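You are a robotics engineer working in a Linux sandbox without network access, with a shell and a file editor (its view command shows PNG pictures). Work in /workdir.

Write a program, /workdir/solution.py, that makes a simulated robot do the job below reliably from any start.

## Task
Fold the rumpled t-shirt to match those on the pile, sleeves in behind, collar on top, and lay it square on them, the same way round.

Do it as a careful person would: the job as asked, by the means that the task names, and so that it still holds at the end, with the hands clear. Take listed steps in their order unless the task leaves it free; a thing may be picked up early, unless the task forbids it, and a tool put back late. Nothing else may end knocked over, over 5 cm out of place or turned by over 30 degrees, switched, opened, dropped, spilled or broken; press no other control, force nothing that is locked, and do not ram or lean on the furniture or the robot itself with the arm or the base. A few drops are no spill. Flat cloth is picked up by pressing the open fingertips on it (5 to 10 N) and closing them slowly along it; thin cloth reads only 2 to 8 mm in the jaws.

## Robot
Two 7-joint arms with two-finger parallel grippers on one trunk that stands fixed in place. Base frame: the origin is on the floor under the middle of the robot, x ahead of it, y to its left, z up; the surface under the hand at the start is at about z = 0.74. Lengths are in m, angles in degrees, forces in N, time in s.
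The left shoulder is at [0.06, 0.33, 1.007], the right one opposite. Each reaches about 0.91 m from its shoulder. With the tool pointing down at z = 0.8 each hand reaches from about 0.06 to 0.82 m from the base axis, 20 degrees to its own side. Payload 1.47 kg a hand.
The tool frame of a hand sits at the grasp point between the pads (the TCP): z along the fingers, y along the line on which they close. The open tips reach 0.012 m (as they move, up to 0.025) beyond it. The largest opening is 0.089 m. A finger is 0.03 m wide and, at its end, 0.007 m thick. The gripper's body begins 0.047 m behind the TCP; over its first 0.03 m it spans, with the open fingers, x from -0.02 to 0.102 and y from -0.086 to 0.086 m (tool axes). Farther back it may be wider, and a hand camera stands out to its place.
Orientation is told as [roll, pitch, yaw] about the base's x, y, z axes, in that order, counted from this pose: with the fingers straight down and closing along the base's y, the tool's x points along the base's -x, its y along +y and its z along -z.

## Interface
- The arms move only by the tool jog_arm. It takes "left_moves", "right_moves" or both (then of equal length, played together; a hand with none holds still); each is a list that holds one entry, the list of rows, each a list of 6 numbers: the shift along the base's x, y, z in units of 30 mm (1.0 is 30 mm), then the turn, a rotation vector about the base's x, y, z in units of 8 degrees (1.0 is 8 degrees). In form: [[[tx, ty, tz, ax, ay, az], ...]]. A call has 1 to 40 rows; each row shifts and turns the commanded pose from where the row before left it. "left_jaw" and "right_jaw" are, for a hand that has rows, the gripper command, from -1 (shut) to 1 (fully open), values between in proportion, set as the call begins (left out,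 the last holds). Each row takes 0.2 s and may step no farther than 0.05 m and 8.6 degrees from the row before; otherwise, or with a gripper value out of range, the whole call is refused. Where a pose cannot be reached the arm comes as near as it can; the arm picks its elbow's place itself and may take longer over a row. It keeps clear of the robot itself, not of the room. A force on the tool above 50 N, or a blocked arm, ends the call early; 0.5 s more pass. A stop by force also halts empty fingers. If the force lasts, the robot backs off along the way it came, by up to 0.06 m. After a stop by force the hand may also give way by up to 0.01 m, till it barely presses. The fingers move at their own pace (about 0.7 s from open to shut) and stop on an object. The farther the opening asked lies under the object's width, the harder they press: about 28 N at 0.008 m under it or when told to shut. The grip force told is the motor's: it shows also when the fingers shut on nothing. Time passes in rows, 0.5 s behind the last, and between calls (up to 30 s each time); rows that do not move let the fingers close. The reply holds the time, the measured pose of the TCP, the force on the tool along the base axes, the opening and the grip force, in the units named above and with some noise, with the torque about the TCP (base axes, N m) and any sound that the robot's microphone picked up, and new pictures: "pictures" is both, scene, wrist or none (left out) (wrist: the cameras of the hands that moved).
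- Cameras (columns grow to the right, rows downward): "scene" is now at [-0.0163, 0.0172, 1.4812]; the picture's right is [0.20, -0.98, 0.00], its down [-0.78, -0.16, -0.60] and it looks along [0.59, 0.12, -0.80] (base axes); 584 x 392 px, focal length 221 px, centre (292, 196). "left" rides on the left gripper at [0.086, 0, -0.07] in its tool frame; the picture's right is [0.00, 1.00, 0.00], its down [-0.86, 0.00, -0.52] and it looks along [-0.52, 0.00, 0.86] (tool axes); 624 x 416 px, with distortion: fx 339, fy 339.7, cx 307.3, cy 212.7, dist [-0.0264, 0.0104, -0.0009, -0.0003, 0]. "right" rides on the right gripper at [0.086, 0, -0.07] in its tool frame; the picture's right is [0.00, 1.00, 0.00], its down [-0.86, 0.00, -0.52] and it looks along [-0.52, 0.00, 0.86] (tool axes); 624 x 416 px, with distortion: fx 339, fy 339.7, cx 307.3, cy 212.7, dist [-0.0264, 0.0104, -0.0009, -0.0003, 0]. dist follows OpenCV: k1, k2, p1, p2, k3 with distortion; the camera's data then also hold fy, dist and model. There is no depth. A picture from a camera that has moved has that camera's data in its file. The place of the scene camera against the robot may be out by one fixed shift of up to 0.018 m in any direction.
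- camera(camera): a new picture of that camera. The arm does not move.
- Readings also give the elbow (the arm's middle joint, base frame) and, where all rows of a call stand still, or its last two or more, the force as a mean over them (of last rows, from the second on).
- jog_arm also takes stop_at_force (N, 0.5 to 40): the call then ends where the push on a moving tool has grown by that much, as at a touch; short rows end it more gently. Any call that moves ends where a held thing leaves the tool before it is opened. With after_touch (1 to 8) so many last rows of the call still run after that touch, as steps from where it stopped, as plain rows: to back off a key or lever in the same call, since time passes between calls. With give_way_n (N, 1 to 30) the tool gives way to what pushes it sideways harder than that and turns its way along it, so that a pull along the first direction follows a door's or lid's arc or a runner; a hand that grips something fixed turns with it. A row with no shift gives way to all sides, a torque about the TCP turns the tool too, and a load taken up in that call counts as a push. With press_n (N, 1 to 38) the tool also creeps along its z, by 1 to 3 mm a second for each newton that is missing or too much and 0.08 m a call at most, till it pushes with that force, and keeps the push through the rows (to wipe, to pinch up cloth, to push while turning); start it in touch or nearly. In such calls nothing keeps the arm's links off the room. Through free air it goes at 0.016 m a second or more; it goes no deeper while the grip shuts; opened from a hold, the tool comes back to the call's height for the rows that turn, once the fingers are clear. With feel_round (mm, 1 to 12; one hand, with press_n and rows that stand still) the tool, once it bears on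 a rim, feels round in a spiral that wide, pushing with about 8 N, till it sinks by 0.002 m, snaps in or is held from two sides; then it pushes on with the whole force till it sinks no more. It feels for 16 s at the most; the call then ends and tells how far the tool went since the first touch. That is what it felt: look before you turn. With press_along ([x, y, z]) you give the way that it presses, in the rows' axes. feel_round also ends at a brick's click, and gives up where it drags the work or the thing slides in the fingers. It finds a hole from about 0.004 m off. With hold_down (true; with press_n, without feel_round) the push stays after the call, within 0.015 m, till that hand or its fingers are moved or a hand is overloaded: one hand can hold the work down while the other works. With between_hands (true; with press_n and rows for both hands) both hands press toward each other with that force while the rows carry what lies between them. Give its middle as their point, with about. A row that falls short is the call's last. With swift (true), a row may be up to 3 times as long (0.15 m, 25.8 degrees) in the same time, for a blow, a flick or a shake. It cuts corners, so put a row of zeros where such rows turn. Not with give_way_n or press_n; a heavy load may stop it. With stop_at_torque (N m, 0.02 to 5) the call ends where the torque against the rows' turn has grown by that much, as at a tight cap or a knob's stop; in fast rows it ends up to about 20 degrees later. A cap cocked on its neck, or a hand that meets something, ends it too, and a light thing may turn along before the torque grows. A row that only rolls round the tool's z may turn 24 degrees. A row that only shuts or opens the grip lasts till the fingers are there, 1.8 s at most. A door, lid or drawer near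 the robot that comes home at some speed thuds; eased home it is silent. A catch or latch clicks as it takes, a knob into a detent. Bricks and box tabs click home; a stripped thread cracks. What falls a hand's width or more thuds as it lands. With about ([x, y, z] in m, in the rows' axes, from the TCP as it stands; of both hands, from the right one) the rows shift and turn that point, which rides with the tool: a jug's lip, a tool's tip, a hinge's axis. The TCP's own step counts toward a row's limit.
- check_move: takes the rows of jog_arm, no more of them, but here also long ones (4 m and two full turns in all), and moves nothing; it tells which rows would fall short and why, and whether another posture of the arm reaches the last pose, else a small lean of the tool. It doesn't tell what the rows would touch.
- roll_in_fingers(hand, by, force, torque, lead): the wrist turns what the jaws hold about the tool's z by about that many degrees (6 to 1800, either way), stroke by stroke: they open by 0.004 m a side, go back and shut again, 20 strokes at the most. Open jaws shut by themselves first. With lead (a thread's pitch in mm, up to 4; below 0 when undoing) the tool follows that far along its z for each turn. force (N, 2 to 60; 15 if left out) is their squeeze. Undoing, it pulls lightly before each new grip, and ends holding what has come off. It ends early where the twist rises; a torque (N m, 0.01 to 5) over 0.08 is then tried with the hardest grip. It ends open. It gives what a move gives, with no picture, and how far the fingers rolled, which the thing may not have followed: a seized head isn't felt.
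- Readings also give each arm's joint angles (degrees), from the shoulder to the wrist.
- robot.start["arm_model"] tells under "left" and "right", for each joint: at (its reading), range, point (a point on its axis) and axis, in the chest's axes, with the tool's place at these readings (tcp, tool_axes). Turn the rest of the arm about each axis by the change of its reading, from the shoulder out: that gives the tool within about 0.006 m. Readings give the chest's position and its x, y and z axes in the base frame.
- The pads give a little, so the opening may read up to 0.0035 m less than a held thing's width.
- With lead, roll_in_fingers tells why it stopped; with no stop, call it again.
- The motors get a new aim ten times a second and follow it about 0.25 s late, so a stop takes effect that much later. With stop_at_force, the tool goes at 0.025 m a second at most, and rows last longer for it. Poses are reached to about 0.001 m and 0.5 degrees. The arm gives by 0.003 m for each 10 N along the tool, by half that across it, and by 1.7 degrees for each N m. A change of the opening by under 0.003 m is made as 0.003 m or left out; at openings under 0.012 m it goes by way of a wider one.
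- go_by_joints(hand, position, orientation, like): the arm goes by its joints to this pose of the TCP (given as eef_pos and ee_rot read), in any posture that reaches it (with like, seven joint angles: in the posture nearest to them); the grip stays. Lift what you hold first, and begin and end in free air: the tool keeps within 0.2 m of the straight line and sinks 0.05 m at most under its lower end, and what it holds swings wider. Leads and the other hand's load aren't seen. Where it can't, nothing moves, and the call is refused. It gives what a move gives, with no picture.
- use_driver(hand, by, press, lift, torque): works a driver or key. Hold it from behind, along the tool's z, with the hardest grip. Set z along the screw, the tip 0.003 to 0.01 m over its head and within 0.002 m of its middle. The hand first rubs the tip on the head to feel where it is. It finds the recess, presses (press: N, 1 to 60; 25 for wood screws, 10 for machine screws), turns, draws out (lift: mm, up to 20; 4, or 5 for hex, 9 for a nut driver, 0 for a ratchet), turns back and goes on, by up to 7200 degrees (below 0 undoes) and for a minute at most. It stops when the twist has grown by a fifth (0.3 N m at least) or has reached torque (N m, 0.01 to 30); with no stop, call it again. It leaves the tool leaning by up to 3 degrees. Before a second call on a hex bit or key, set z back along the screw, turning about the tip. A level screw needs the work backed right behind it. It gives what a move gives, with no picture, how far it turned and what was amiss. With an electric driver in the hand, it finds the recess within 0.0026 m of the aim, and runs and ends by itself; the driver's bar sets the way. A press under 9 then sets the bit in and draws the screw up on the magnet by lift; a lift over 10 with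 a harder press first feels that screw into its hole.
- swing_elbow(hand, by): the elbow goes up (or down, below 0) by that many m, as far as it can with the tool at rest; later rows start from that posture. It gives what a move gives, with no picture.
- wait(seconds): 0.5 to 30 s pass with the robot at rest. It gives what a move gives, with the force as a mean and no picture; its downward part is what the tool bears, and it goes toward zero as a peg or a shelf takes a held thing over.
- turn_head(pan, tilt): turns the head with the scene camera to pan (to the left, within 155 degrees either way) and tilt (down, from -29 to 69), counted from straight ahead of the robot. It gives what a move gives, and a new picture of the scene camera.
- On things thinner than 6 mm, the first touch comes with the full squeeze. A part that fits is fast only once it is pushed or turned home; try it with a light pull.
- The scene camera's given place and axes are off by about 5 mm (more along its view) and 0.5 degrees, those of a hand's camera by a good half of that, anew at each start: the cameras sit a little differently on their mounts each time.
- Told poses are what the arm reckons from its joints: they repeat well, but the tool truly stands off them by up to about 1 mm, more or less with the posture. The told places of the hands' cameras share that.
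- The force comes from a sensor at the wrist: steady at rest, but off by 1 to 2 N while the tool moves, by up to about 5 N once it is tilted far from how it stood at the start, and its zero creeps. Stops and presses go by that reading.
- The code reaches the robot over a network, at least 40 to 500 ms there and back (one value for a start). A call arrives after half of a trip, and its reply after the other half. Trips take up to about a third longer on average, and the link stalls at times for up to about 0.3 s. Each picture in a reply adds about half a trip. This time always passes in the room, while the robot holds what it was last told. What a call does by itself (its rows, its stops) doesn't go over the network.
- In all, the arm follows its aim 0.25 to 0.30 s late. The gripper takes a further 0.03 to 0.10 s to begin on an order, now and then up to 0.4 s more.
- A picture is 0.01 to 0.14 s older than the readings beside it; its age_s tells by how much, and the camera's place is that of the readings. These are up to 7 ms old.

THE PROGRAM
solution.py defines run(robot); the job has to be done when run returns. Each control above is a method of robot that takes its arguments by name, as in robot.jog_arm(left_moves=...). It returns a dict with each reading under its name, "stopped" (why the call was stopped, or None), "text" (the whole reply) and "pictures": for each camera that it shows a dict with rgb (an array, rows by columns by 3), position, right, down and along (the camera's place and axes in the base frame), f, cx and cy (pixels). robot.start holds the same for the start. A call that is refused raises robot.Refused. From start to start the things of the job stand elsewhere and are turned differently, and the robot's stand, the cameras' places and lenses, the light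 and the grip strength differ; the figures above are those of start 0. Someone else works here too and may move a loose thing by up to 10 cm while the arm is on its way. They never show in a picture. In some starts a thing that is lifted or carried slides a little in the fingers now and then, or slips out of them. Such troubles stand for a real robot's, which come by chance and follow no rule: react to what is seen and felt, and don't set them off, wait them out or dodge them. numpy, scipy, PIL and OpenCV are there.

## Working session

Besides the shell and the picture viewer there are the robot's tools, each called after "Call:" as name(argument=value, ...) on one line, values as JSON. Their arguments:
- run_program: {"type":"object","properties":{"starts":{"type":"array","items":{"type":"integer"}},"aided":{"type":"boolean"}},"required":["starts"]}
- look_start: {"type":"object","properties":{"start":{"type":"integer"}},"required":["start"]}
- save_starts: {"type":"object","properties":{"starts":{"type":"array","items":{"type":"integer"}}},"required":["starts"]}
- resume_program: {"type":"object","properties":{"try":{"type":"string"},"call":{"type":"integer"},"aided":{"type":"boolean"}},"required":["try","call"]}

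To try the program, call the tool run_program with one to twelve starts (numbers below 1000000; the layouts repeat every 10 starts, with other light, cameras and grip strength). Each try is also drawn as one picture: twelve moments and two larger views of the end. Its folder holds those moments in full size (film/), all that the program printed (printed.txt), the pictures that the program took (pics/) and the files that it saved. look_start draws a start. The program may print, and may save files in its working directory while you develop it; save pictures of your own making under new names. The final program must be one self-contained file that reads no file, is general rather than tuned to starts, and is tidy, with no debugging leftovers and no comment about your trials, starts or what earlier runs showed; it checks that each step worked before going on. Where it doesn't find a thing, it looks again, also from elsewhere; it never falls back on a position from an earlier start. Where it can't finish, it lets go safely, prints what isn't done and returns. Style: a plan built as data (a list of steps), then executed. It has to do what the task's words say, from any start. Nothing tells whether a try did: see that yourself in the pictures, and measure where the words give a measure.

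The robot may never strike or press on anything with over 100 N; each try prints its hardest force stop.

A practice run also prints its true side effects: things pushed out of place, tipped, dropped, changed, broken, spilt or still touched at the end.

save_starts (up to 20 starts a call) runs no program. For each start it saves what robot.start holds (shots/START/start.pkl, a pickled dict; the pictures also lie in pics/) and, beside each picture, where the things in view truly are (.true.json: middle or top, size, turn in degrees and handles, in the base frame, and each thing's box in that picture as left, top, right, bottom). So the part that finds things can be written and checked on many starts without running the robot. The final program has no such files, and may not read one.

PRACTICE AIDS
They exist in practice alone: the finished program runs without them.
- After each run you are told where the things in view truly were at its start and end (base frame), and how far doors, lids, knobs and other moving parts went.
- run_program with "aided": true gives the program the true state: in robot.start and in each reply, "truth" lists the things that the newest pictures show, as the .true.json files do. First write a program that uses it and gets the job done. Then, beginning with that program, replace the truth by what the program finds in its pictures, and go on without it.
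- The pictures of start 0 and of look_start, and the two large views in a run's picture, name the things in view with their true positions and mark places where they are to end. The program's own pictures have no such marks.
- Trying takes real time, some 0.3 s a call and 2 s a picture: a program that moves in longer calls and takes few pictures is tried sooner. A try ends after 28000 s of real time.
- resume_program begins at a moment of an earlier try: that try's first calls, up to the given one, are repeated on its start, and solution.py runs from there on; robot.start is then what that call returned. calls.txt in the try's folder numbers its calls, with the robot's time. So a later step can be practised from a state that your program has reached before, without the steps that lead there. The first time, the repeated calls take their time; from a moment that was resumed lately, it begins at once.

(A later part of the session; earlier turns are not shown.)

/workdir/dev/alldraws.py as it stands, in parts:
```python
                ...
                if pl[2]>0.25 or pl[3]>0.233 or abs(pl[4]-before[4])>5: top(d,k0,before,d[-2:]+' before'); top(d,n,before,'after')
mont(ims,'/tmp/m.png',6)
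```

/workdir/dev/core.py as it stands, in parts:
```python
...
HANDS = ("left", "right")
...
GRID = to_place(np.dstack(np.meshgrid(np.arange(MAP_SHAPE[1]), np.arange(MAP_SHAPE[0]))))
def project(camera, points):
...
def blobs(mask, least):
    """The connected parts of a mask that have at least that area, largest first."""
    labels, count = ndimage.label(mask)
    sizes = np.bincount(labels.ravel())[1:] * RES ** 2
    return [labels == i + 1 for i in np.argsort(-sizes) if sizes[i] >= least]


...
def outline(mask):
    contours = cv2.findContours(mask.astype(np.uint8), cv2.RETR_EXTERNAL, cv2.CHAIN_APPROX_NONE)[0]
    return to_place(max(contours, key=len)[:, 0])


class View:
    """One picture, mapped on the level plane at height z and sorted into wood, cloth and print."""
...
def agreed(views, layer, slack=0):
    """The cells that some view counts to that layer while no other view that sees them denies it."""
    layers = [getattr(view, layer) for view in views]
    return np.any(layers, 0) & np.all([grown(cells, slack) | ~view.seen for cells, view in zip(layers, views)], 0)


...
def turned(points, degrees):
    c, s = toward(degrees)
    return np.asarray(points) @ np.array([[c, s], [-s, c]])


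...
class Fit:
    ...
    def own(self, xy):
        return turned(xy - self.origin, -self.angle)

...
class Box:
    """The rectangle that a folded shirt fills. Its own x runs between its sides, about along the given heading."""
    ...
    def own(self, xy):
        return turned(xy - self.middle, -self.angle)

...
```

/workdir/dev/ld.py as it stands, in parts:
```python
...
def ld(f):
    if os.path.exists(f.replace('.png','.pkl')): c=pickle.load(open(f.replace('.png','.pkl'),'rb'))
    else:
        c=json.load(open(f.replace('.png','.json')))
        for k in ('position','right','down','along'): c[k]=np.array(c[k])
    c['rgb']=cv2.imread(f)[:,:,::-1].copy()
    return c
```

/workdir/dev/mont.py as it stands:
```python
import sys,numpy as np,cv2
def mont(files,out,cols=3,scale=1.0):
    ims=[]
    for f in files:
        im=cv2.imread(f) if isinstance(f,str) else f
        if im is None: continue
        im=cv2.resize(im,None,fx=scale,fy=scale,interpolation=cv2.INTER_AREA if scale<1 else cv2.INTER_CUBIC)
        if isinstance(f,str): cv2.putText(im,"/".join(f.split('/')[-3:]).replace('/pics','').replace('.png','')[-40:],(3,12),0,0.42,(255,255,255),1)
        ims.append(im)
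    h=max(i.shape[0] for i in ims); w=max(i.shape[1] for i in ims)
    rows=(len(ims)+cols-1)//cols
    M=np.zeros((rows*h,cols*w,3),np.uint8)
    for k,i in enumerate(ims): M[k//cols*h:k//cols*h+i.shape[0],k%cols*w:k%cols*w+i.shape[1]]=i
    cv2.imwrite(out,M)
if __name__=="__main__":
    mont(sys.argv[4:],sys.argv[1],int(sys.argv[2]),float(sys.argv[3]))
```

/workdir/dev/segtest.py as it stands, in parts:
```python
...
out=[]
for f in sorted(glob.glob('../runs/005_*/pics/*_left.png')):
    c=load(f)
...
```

Call:
run_program(starts=[100,101,102,103,104,105,106,107,108,109])

```text
start 100: the program ran to its end; ended at 444 s after 170 calls; force stops 0; side effects: none; picture: runs/051_start100/film.png
truly, at the start (base frame, m): rumpled orange t-shirt middle [0.573, 0.05, 0.766], its own corners (two of the hem, then the upper outer ends) [[0.518, 0.027, 0.746], [0.544, 0.074, 0.742], [0.583, 0.017, 0.741], [0.569, 0.196, 0.747]], the middle of its top edge [0.612, 0.089, 0.742], 20% lying open; red plug middle [0.598, -0.35, 0.746], turned -90.0 degrees; folded orange t-shirt middle [0.554, 0.507, 0.771], turned -89.0 degrees; folded orange t-shirt middle [0.563, 0.512, 0.75], turned -91.0 degrees
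truly, at the end (base frame, m): rumpled orange t-shirt middle [0.529, 0.505, 0.792], its own corners (two of the hem, then the upper outer ends) [[0.633, 0.52, 0.797], [0.667, 0.444, 0.79], [0.498, 0.5, 0.788], [0.569, 0.486, 0.795]], the middle of its top edge [0.644, 0.495, 0.788], 29% lying open; folded orange t-shirt middle [0.552, 0.507, 0.771], turned -87.0 degrees; folded orange t-shirt middle [0.561, 0.504, 0.75], turned -89.0 degrees
Done: the shirt lies folded on the pile.

start 101: the program ran to its end; ended at 320 s after 127 calls; force stops 0; side effects: none; picture: runs/051_start101/film.png
truly, at the start (base frame, m): rumpled orange t-shirt middle [0.662, 0.251, 0.766], its own corners (two of the hem, then the upper outer ends) [[0.611, 0.219, 0.746], [0.63, 0.27, 0.742], [0.677, 0.219, 0.741], [0.637, 0.395, 0.747]], the middle of its top edge [0.695, 0.295, 0.742], 20% lying open; folded orange t-shirt middle [0.605, 0.607, 0.771], turned -89.0 degrees; folded orange t-shirt middle [0.613, 0.612, 0.75], turned -91.0 degrees
truly, at the end (base frame, m): rumpled orange t-shirt middle [0.596, 0.606, 0.791], its own corners (two of the hem, then the upper outer ends) [[0.724, 0.647, 0.791], [0.715, 0.547, 0.792], [0.614, 0.642, 0.791], [0.568, 0.719, 0.769]], the middle of its top edge [0.7, 0.619, 0.79], 29% lying open; folded orange t-shirt middle [0.591, 0.613, 0.771], turned -90.0 degrees; folded orange t-shirt middle [0.615, 0.605, 0.75], turned -90.0 degrees
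Done: the shirt lies folded on the pile.

start 102: the program ran to its end; ended at 362 s after 136 calls; force stops 0; side effects: none; picture: runs/051_start102/film.png
truly, at the start (base frame, m): rumpled orange t-shirt middle [0.518, 0.03, 0.766], its own corners (two of the hem, then the upper outer ends) [[0.46, 0.019, 0.746], [0.494, 0.059, 0.742], [0.521, -0.004, 0.741], [0.545, 0.174, 0.747]], the middle of its top edge [0.565, 0.06, 0.742], 20% lying open; red plug middle [0.498, -0.35, 0.746], turned -90.0 degrees; folded orange t-shirt middle [0.454, 0.507, 0.771], turned -89.0 degrees; folded orange t-shirt middle [0.463, 0.512, 0.75], turned -91.0 degrees
truly, at the end (base frame, m): rumpled orange t-shirt middle [0.452, 0.517, 0.792], its own corners (two of the hem, then the upper outer ends) [[0.569, 0.547, 0.792], [0.562, 0.496, 0.787], [0.464, 0.554, 0.79], [0.495, 0.614, 0.795]], the middle of its top edge [0.561, 0.506, 0.788], 27% lying open; folded orange t-shirt middle [0.462, 0.511, 0.771], turned -88.0 degrees; folded orange t-shirt middle [0.474, 0.51, 0.75], turned -88.0 degrees
Done: the shirt lies folded on the pile.

start 103: the program ran to its end; ended at 443 s after 179 calls; force stops 0; side effects: none; picture: runs/051_start103/film.png
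truly, at the start (base frame, m): rumpled orange t-shirt middle [0.525, 0.011, 0.766], its own corners (two of the hem, then the upper outer ends) [[0.471, -0.014, 0.746], [0.495, 0.034, 0.742], [0.536, -0.022, 0.741], [0.517, 0.157, 0.747]], the middle of its top edge [0.563, 0.051, 0.742], 21% lying open; folded orange t-shirt middle [0.454, 0.407, 0.771], turned -89.0 degrees; red plug middle [0.498, -0.45, 0.746], turned -90.0 degrees; folded orange t-shirt middle [0.463, 0.412, 0.75], turned -91.0 degrees
truly, at the end (base frame, m): rumpled orange t-shirt middle [0.443, 0.41, 0.791], its own corners (two of the hem, then the upper outer ends) [[0.559, 0.439, 0.788], [0.559, 0.383, 0.791], [0.458, 0.425, 0.786], [0.471, 0.374, 0.793]], the middle of its top edge [0.555, 0.408, 0.788], 30% lying open; folded orange t-shirt middle [0.456, 0.409, 0.771], turned -89.0 degrees; folded orange t-shirt middle [0.464, 0.407, 0.75], turned -90.0 degrees
Done: the shirt lies folded on the pile.

start 104: the program ran to its end; ended at 327 s after 127 calls; force stops 0; side effects: none; picture: runs/051_start104/film.png
truly, at the start (base frame, m): rumpled orange t-shirt middle [0.633, 0.122, 0.766], its own corners (two of the hem, then the upper outer ends) [[0.581, 0.092, 0.746], [0.601, 0.142, 0.742], [0.647, 0.09, 0.741], [0.613, 0.267, 0.747]], the middle of its top edge [0.667, 0.165, 0.742], 20% lying open; folded orange t-shirt middle [0.554, 0.507, 0.771], turned -89.0 degrees; folded orange t-shirt middle [0.563, 0.512, 0.75], turned -91.0 degrees; red plug middle [0.598, -0.35, 0.746], turned -90.0 degrees
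truly, at the end (base frame, m): rumpled orange t-shirt middle [0.541, 0.509, 0.792], its own corners (two of the hem, then the upper outer ends) [[0.657, 0.537, 0.793], [0.661, 0.482, 0.794], [0.547, 0.549, 0.79], [0.578, 0.57, 0.791]], the middle of its top edge [0.653, 0.51, 0.788], 26% lying open; folded orange t-shirt middle [0.552, 0.51, 0.771], turned -89.0 degrees; folded orange t-shirt middle [0.561, 0.51, 0.75], turned -89.0 degrees
Done: the shirt lies folded on the pile.

start 105: the program ran to its end; ended at 355 s after 134 calls; force stops 0; side effects: none; picture: runs/051_start105/film.png
truly, at the start (base frame, m): rumpled orange t-shirt middle [0.476, -0.044, 0.766], its own corners (two of the hem, then the upper outer ends) [[0.417, -0.043, 0.746], [0.459, -0.011, 0.742], [0.472, -0.079, 0.741], [0.534, 0.09, 0.747]], the middle of its top edge [0.528, -0.025, 0.742], 20% lying open; red plug middle [0.548, -0.5, 0.746], turned -90.0 degrees; folded orange t-shirt middle [0.504, 0.357, 0.771], turned -89.0 degrees
truly, at the end (base frame, m): rumpled orange t-shirt middle [0.487, 0.356, 0.792], its own corners (two of the hem, then the upper outer ends) [[0.613, 0.406, 0.791], [0.609, 0.321, 0.79], [0.504, 0.403, 0.79], [0.495, 0.421, 0.801]], the middle of its top edge [0.59, 0.366, 0.787], 29% lying open; folded orange t-shirt middle [0.504, 0.356, 0.771], turned -87.0 degrees; folded orange t-shirt middle [0.513, 0.355, 0.75], turned -88.0 degrees
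Done: the shirt lies folded on the pile.

start 106: the program ran to its end; ended at 374 s after 138 calls; force stops 0; side effects: none; picture: runs/051_start106/film.png
truly, at the start (base frame, m): rumpled orange t-shirt middle [0.623, 0.22, 0.766], its own corners (two of the hem, then the upper outer ends) [[0.583, 0.176, 0.746], [0.588, 0.23, 0.742], [0.646, 0.193, 0.741], [0.563, 0.353, 0.747]], the middle of its top edge [0.644, 0.271, 0.742], 20% lying open; folded orange t-shirt middle [0.554, 0.607, 0.771], turned -89.0 degrees; folded orange t-shirt middle [0.563, 0.612, 0.75], turned -91.0 degrees; red plug middle [0.598, -0.25, 0.746], turned -90.0 degrees
truly, at the end (base frame, m): rumpled orange t-shirt middle [0.552, 0.611, 0.792], its own corners (two of the hem, then the upper outer ends) [[0.665, 0.671, 0.791], [0.678, 0.571, 0.79], [0.584, 0.642, 0.786], [0.521, 0.662, 0.79]], the middle of its top edge [0.661, 0.64, 0.788], 28% lying open; folded orange t-shirt middle [0.562, 0.609, 0.771], turned -87.0 degrees; folded orange t-shirt middle [0.57, 0.606, 0.75], turned -89.0 degrees
Done: the shirt lies folded on the pile.

start 107: the program ran to its end; ended at 1052 s after 412 calls; force stops 0; side effects: club pile was pushed out of place; picture: runs/051_start107/film.png
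truly, at the start (base frame, m): rumpled orange t-shirt middle [0.564, 0.232, 0.766], its own corners (two of the hem, then the upper outer ends) [[0.506, 0.22, 0.746], [0.54, 0.261, 0.742], [0.568, 0.198, 0.741], [0.59, 0.376, 0.747]], the middle of its top edge [0.61, 0.262, 0.742], 20% lying open; red plug middle [0.548, -0.25, 0.746], turned -90.0 degrees; folded orange t-shirt middle [0.505, 0.607, 0.771], turned -89.0 degrees; folded orange t-shirt middle [0.513, 0.612, 0.75], turned -91.0 degrees
truly, at the end (base frame, m): rumpled orange t-shirt middle [0.44, 0.192, 0.765], its own corners (two of the hem, then the upper outer ends) [[0.58, 0.235, 0.761], [0.551, 0.179, 0.755], [0.431, 0.18, 0.744], [0.476, 0.183, 0.78]], the middle of its top edge [0.532, 0.201, 0.751], 21% lying open
Could not pat it smooth; starting afresh.
While trying to take the shirt off the pile: a move ended early (out of reach).
While trying to take the shirt off the pile: a pinch caught no cloth.
While trying to take the shirt off the pile: a pinch caught no cloth.
Not done, from this step on: draw it onto the pile (it did not come out right).
While trying to slide the pile back: a move ended early (stopped in row 2 (left hand): the force on the tool changed by as much as was asked; the commanded pose now lies on the row's line, as far along as the tool got).
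While trying to slide the pile back: a move ended early (stopped in row 2 (left hand): the force on the tool changed by as much as was asked; the commanded pose now lies on the row's line, as far along as the tool got).
While trying to slide the pile back: a move ended early (stopped in row 2 (left hand): the force on the tool changed by as much as was asked; the commanded pose now lies on the row's line, as far along as the tool got).
The pile is not back in its place.

start 108: the program ran to its end; ended at 365 s after 136 calls; force stops 0; side effects: none; picture: runs/051_start108/film.png
truly, at the start (base frame, m): rumpled orange t-shirt middle [0.574, 0.211, 0.766], its own corners (two of the hem, then the upper outer ends) [[0.532, 0.169, 0.746], [0.539, 0.222, 0.742], [0.596, 0.183, 0.741], [0.519, 0.346, 0.747]], the middle of its top edge [0.597, 0.261, 0.742], 21% lying open; red plug middle [0.548, -0.25, 0.746], turned -90.0 degrees; folded orange t-shirt middle [0.504, 0.607, 0.771], turned -89.0 degrees; folded orange t-shirt middle [0.513, 0.612, 0.75], turned -91.0 degrees
truly, at the end (base frame, m): rumpled orange t-shirt middle [0.489, 0.614, 0.792], its own corners (two of the hem, then the upper outer ends) [[0.606, 0.647, 0.795], [0.606, 0.604, 0.788], [0.511, 0.632, 0.789], [0.484, 0.722, 0.795]], the middle of its top edge [0.601, 0.623, 0.788], 28% lying open; folded orange t-shirt middle [0.506, 0.61, 0.771], turned -88.0 degrees; folded orange t-shirt middle [0.515, 0.609, 0.75], turned -89.0 degrees
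Done: the shirt lies folded on the pile.

start 109: the program ran to its end; ended at 360 s after 134 calls; force stops 0; side effects: none; picture: runs/051_start109/film.png
truly, at the start (base frame, m): rumpled orange t-shirt middle [0.473, -0.092, 0.766], its own corners (two of the hem, then the upper outer ends) [[0.42, -0.121, 0.746], [0.442, -0.072, 0.742], [0.486, -0.125, 0.741], [0.457, 0.053, 0.747]], the middle of its top edge [0.508, -0.051, 0.742], 20% lying open; red plug middle [0.448, -0.5, 0.746], turned -90.0 degrees; folded orange t-shirt middle [0.405, 0.357, 0.771], turned -89.0 degrees; folded orange t-shirt middle [0.413, 0.362, 0.75], turned -91.0 degrees
truly, at the end (base frame, m): rumpled orange t-shirt middle [0.403, 0.36, 0.792], its own corners (two of the hem, then the upper outer ends) [[0.52, 0.397, 0.791], [0.53, 0.32, 0.788], [0.397, 0.4, 0.79], [0.417, 0.424, 0.79]], the middle of its top edge [0.507, 0.361, 0.795], 28% lying open; folded orange t-shirt middle [0.42, 0.355, 0.771], turned -88.0 degrees; folded orange t-shirt middle [0.43, 0.355, 0.75], turned -88.0 degrees
Done: the shirt lies folded on the pile.
```

```bash
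cd /workdir/dev; ls ../runs/051_start100 ../runs/051_start100/pics | tail -12 | tr '\n' ' '; cat ld.py; cat ../runs/051_start100/pics/$(ls ../runs/051_start100/pics | tail -2 | head -1) | head -c 600
```

```text
174_right.json 174_right.png 190_left.json 190_left.png 190_right.json 190_right.png 200_left.json 200_left.png 200_right.json 200_right.png 209_left.json 209_left.png import pickle,cv2,numpy as np,json,os
def ld(f):
    if os.path.exists(f.replace('.png','.pkl')): c=pickle.load(open(f.replace('.png','.pkl'),'rb'))
    else:
        c=json.load(open(f.replace('.png','.json')))
        for k in ('position','right','down','along'): c[k]=np.array(c[k])
    c['rgb']=cv2.imread(f)[:,:,::-1].copy()
    return c
{"position": [0.494, 0.436, 1.2237], "right": [0.0275, -0.9946, -0.1009], "down": [-0.9994, -0.0295, 0.0175], "along": [-0.0204, 0.1003, -0.9947], "f": 339.0, "cx": 307.3, "cy": 212.7, "fy": 339.7, "dist": [-0.0264, 0.0104, -0.0009, -0.0003, 0], "model": "radial", "age_s": 0.032}
```

View /workdir/runs/051_start107/film.png

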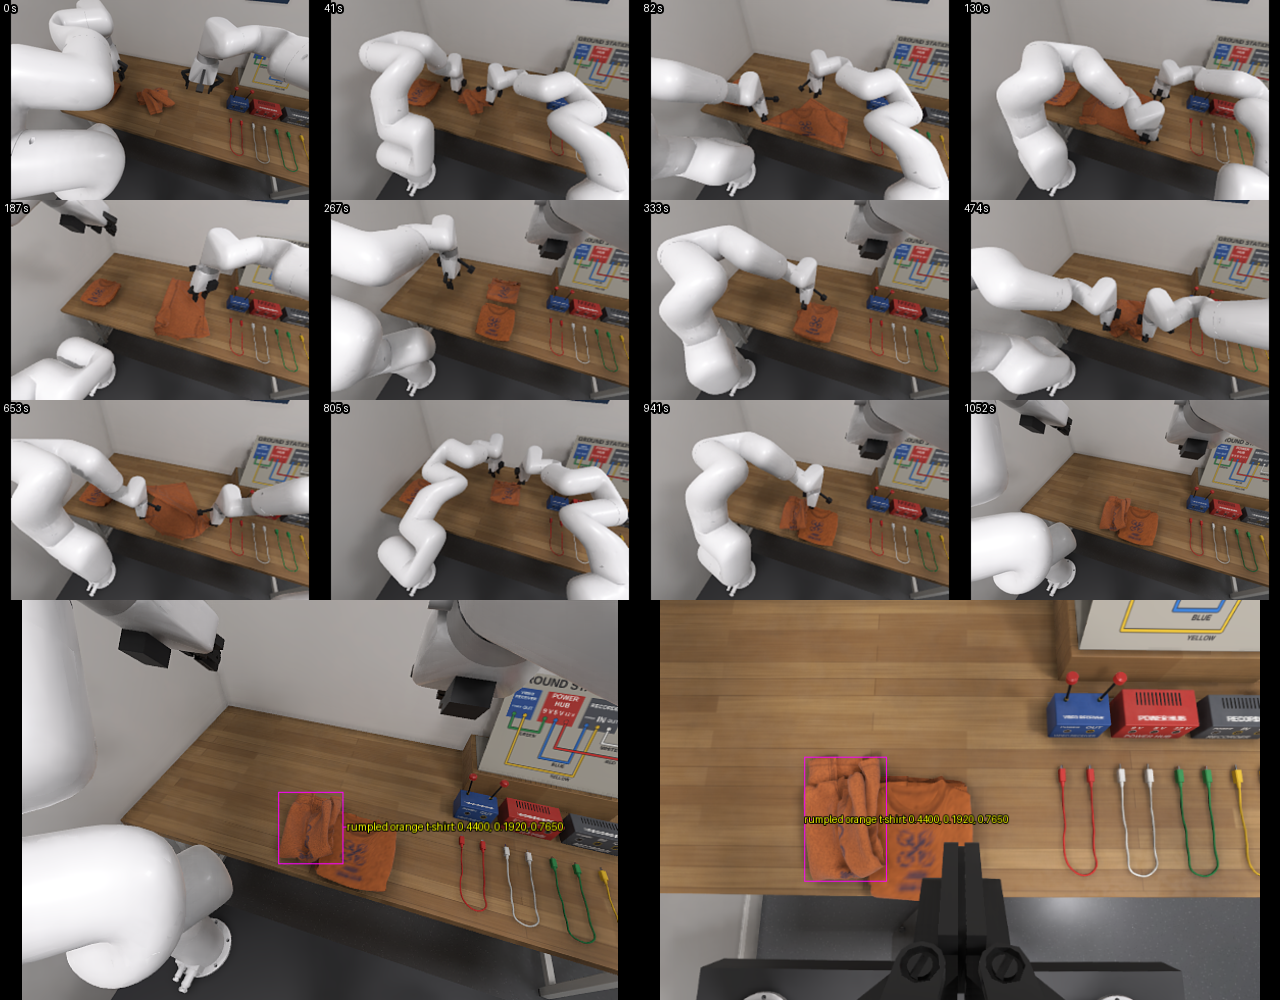

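```bash
cd /workdir/dev; cat b0_head.py b1_arm.py b2_see.py b3_fit.py > core.py; cat > last2.py <<'E'
"""last2.py RUNS: top view of the last close look, with the top pile shirt's true rectangle (from TOPS: run=x,y,turn)"""
import sys,glob,os
from core import *
from ld import ld
from mont import mont
ims=[]; px=300
for a in sys.argv[2:]:
    s,x,y,t=a.split(','); d='../runs/%s_start%s'%(sys.argv[1],s); c=np.array([float(x),float(y)]); t=float(t)+90
    cam=ld(sorted(glob.glob(d+'/pics/*_left.png'))[-1])
    v=View(cam,0.795); m=min(blobs(v.cloth,0.02),key=lambda m:np.linalg.norm(GRID[m].mean(0)-c)); b=Box(m,0)
    e=turned(outline(m)-c,-t); lo,hi=e.min(0),e.max(0)
    print(s,'Box %d x %d jut %d'%(*b.size*1e3,b.jut*1e3),'| outline extent beyond top shirt: near %d far %d right %d left %d'%((-0.122-lo[0])*1e3,(hi[0]-0.122)*1e3,(-0.1075-lo[1])*1e3,(hi[1]-0.1075)*1e3),'print y %d'%(b.own(GRID[m&v.print].mean(0))[1]*1e3))
    g=np.linspace(0.16,-0.16,px); P=np.dstack([c[0]+g[:,None]+0*g,c[1]+g[None]+0*g[:,None],np.full((px,px),0.795)])
    u,w=project(cam,P); im=cv2.remap(cam['rgb'][:,:,::-1].copy(),u,w,cv2.INTER_CUBIC)
    im=np.clip(im*(200/np.percentile(im[...,2],90)),0,255).astype(np.uint8)
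    r=turned(np.array([[1,1],[1,-1],[-1,-1],[-1,1]])*[0.122,0.1075],t); cv2.polylines(im,[np.round((0.16-r[:,::-1])/0.32*px).astype(np.int32)],True,(0,255,0),1)
    cv2.putText(im,s,(3,14),0,0.5,(255,255,255),1); ims.append(im)
mont(ims,'/tmp/m.png',5)
E
python3 last2.py 051 100,.552,.507,-87 101,.591,.613,-90 102,.462,.511,-88 103,.456,.409,-89 104,.552,.51,-89 105,.504,.356,-87 106,.562,.609,-87 108,.506,.61,-88 109,.42,.355,-88; ls ../runs/051_start107/pics/*.png | xargs -n1 basename | tr '\n' ' ' | sed 's/.png//g; s/_left/l/g; s/_right/r/g'
```

```text
100 Box 245 x 220 jut 9 | outline extent beyond top shirt: near 15 far -6 right 7 left 3 print y 0
101 Box 250 x 214 jut 9 | outline extent beyond top shirt: near -11 far 31 right 11 left 0 print y -10
102 Box 234 x 206 jut 5 | outline extent beyond top shirt: near -1 far -2 right -7 left 6 print y -4
103 Box 238 x 216 jut 5 | outline extent beyond top shirt: near 1 far -2 right 0 left 8 print y 11
104 Box 234 x 195 jut 11 | outline extent beyond top shirt: near 3 far 0 right -5 left -10 print y -1
105 Box 243 x 208 jut 3 | outline extent beyond top shirt: near 8 far -2 right 0 left -2 print y -7
106 Box 238 x 213 jut 3 | outline extent beyond top shirt: near -3 far 4 right 2 left 4 print y 2
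108 Box 237 x 205 jut 12 | outline extent beyond top shirt: near 11 far -11 right -2 left 9 print y -3
109 Box 241 x 204 jut 6 | outline extent beyond top shirt: near 3 far -3 right 0 left -4 print y 0
000l 000r 000_scene 004l 004r 006l 012l 012r 033l 033r 055l 055r 074l 074r 089l 089r 104l 104r 118l 118r 120l 131l 131r 134l 134r 150l 150r 162l 162r 175l 175r 184l 186l 186r 202l 202r 219l 219r 235l 235r 252l 252r 268l 268r 283l 283r 299l 299r 314l 314r 328l 328r 342l 342r 355l 355r 357l 366l 366r 369l 369r 385l 385r 404l 404r 424l 424r 441l 441r 450l 450r 458l 458r 467l 467r 
```

View /tmp/m.png

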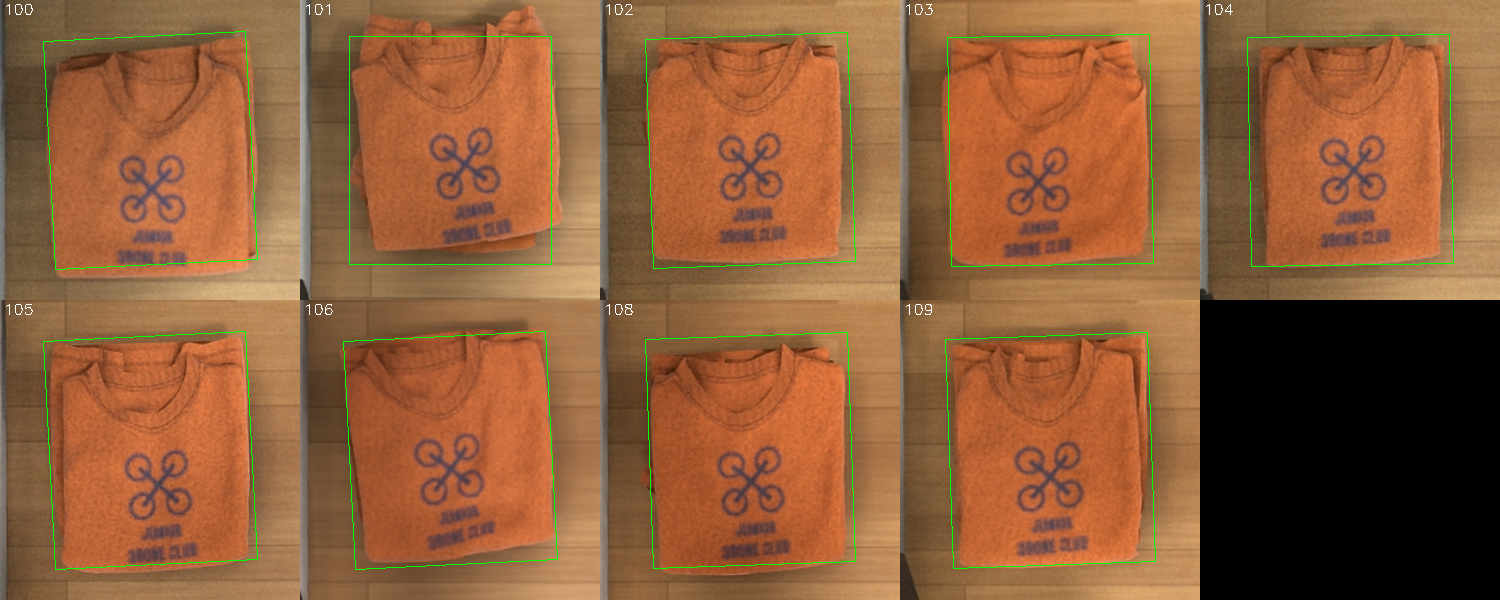

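```bash
cd /workdir/dev; cat > tops.py <<'E'
"""tops.py x y RUN:n ... : tall top views of pictures (right camera) and the Box of the pile there"""
import sys,glob
from core import *
from ld import ld
from mont import mont
ims=[]
for a in sys.argv[1:]:
    d,n,x,y=a.split(':'); c=np.array([float(x),float(y)]); f='../runs/%s/pics/%03d_'%(d,int(n))
    cam=ld(f+'right.png'); gx=np.linspace(0.43,-0.15,435); gy=np.linspace(0.2,-0.14,255)
    P=np.dstack([c[0]+gx[:,None]+0*gy,c[1]+gy[None]+0*gx[:,None],np.full((435,255),0.775)])
    u,v=project(cam,P); im=cv2.remap(cam['rgb'][:,:,::-1].copy(),u,v,cv2.INTER_CUBIC)
    im=np.clip(im*(200/np.percentile(im[...,2],90)),0,255).astype(np.uint8)
    cv2.putText(im,d[-3:]+' '+n,(3,14),0,0.5,(255,255,255),1); ims.append(im)
    vs=[View(ld(f+h+'.png'),0.795) for h in HANDS]; m=min(blobs(agreed(vs,'cloth'),0.02),key=lambda m:np.linalg.norm(GRID[m].mean(0)-c)); b=Box(m,0)
    pr=m&agreed(vs,'print',0.004)
    print(d[-3:],n,b.middle.round(3),b.size.round(3),'a %.1f jut %.3f'%(b.angle,b.jut),b.own(GRID[pr].mean(0)).round(3))
mont(ims,'/tmp/m.png',6)
E
ls ../runs/051_start101/pics/*right.png | xargs -n1 basename | tr '\n' ' '; python3 - <<'E'
from core import *
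from ld import ld
for s in (101,107):
    v=View(ld('../runs/051_start%d/pics/006_left.png'%s),0.77); m=max(blobs(v.cloth,0.02),key=lambda m:GRID[m].mean(0)[1]); b=Box(m,0); print(s,b.middle,b.size)
E
```

```text
000_right.png 004_right.png 010_right.png 030_right.png 050_right.png 069_right.png 084_right.png 099_right.png 113_right.png 125_right.png 126_right.png 141_right.png 152_right.png 101 [0.60836261 0.60719328] [0.23224929 0.20819738]
107 [0.508742  0.6103743] [0.22926949 0.20646966]
```

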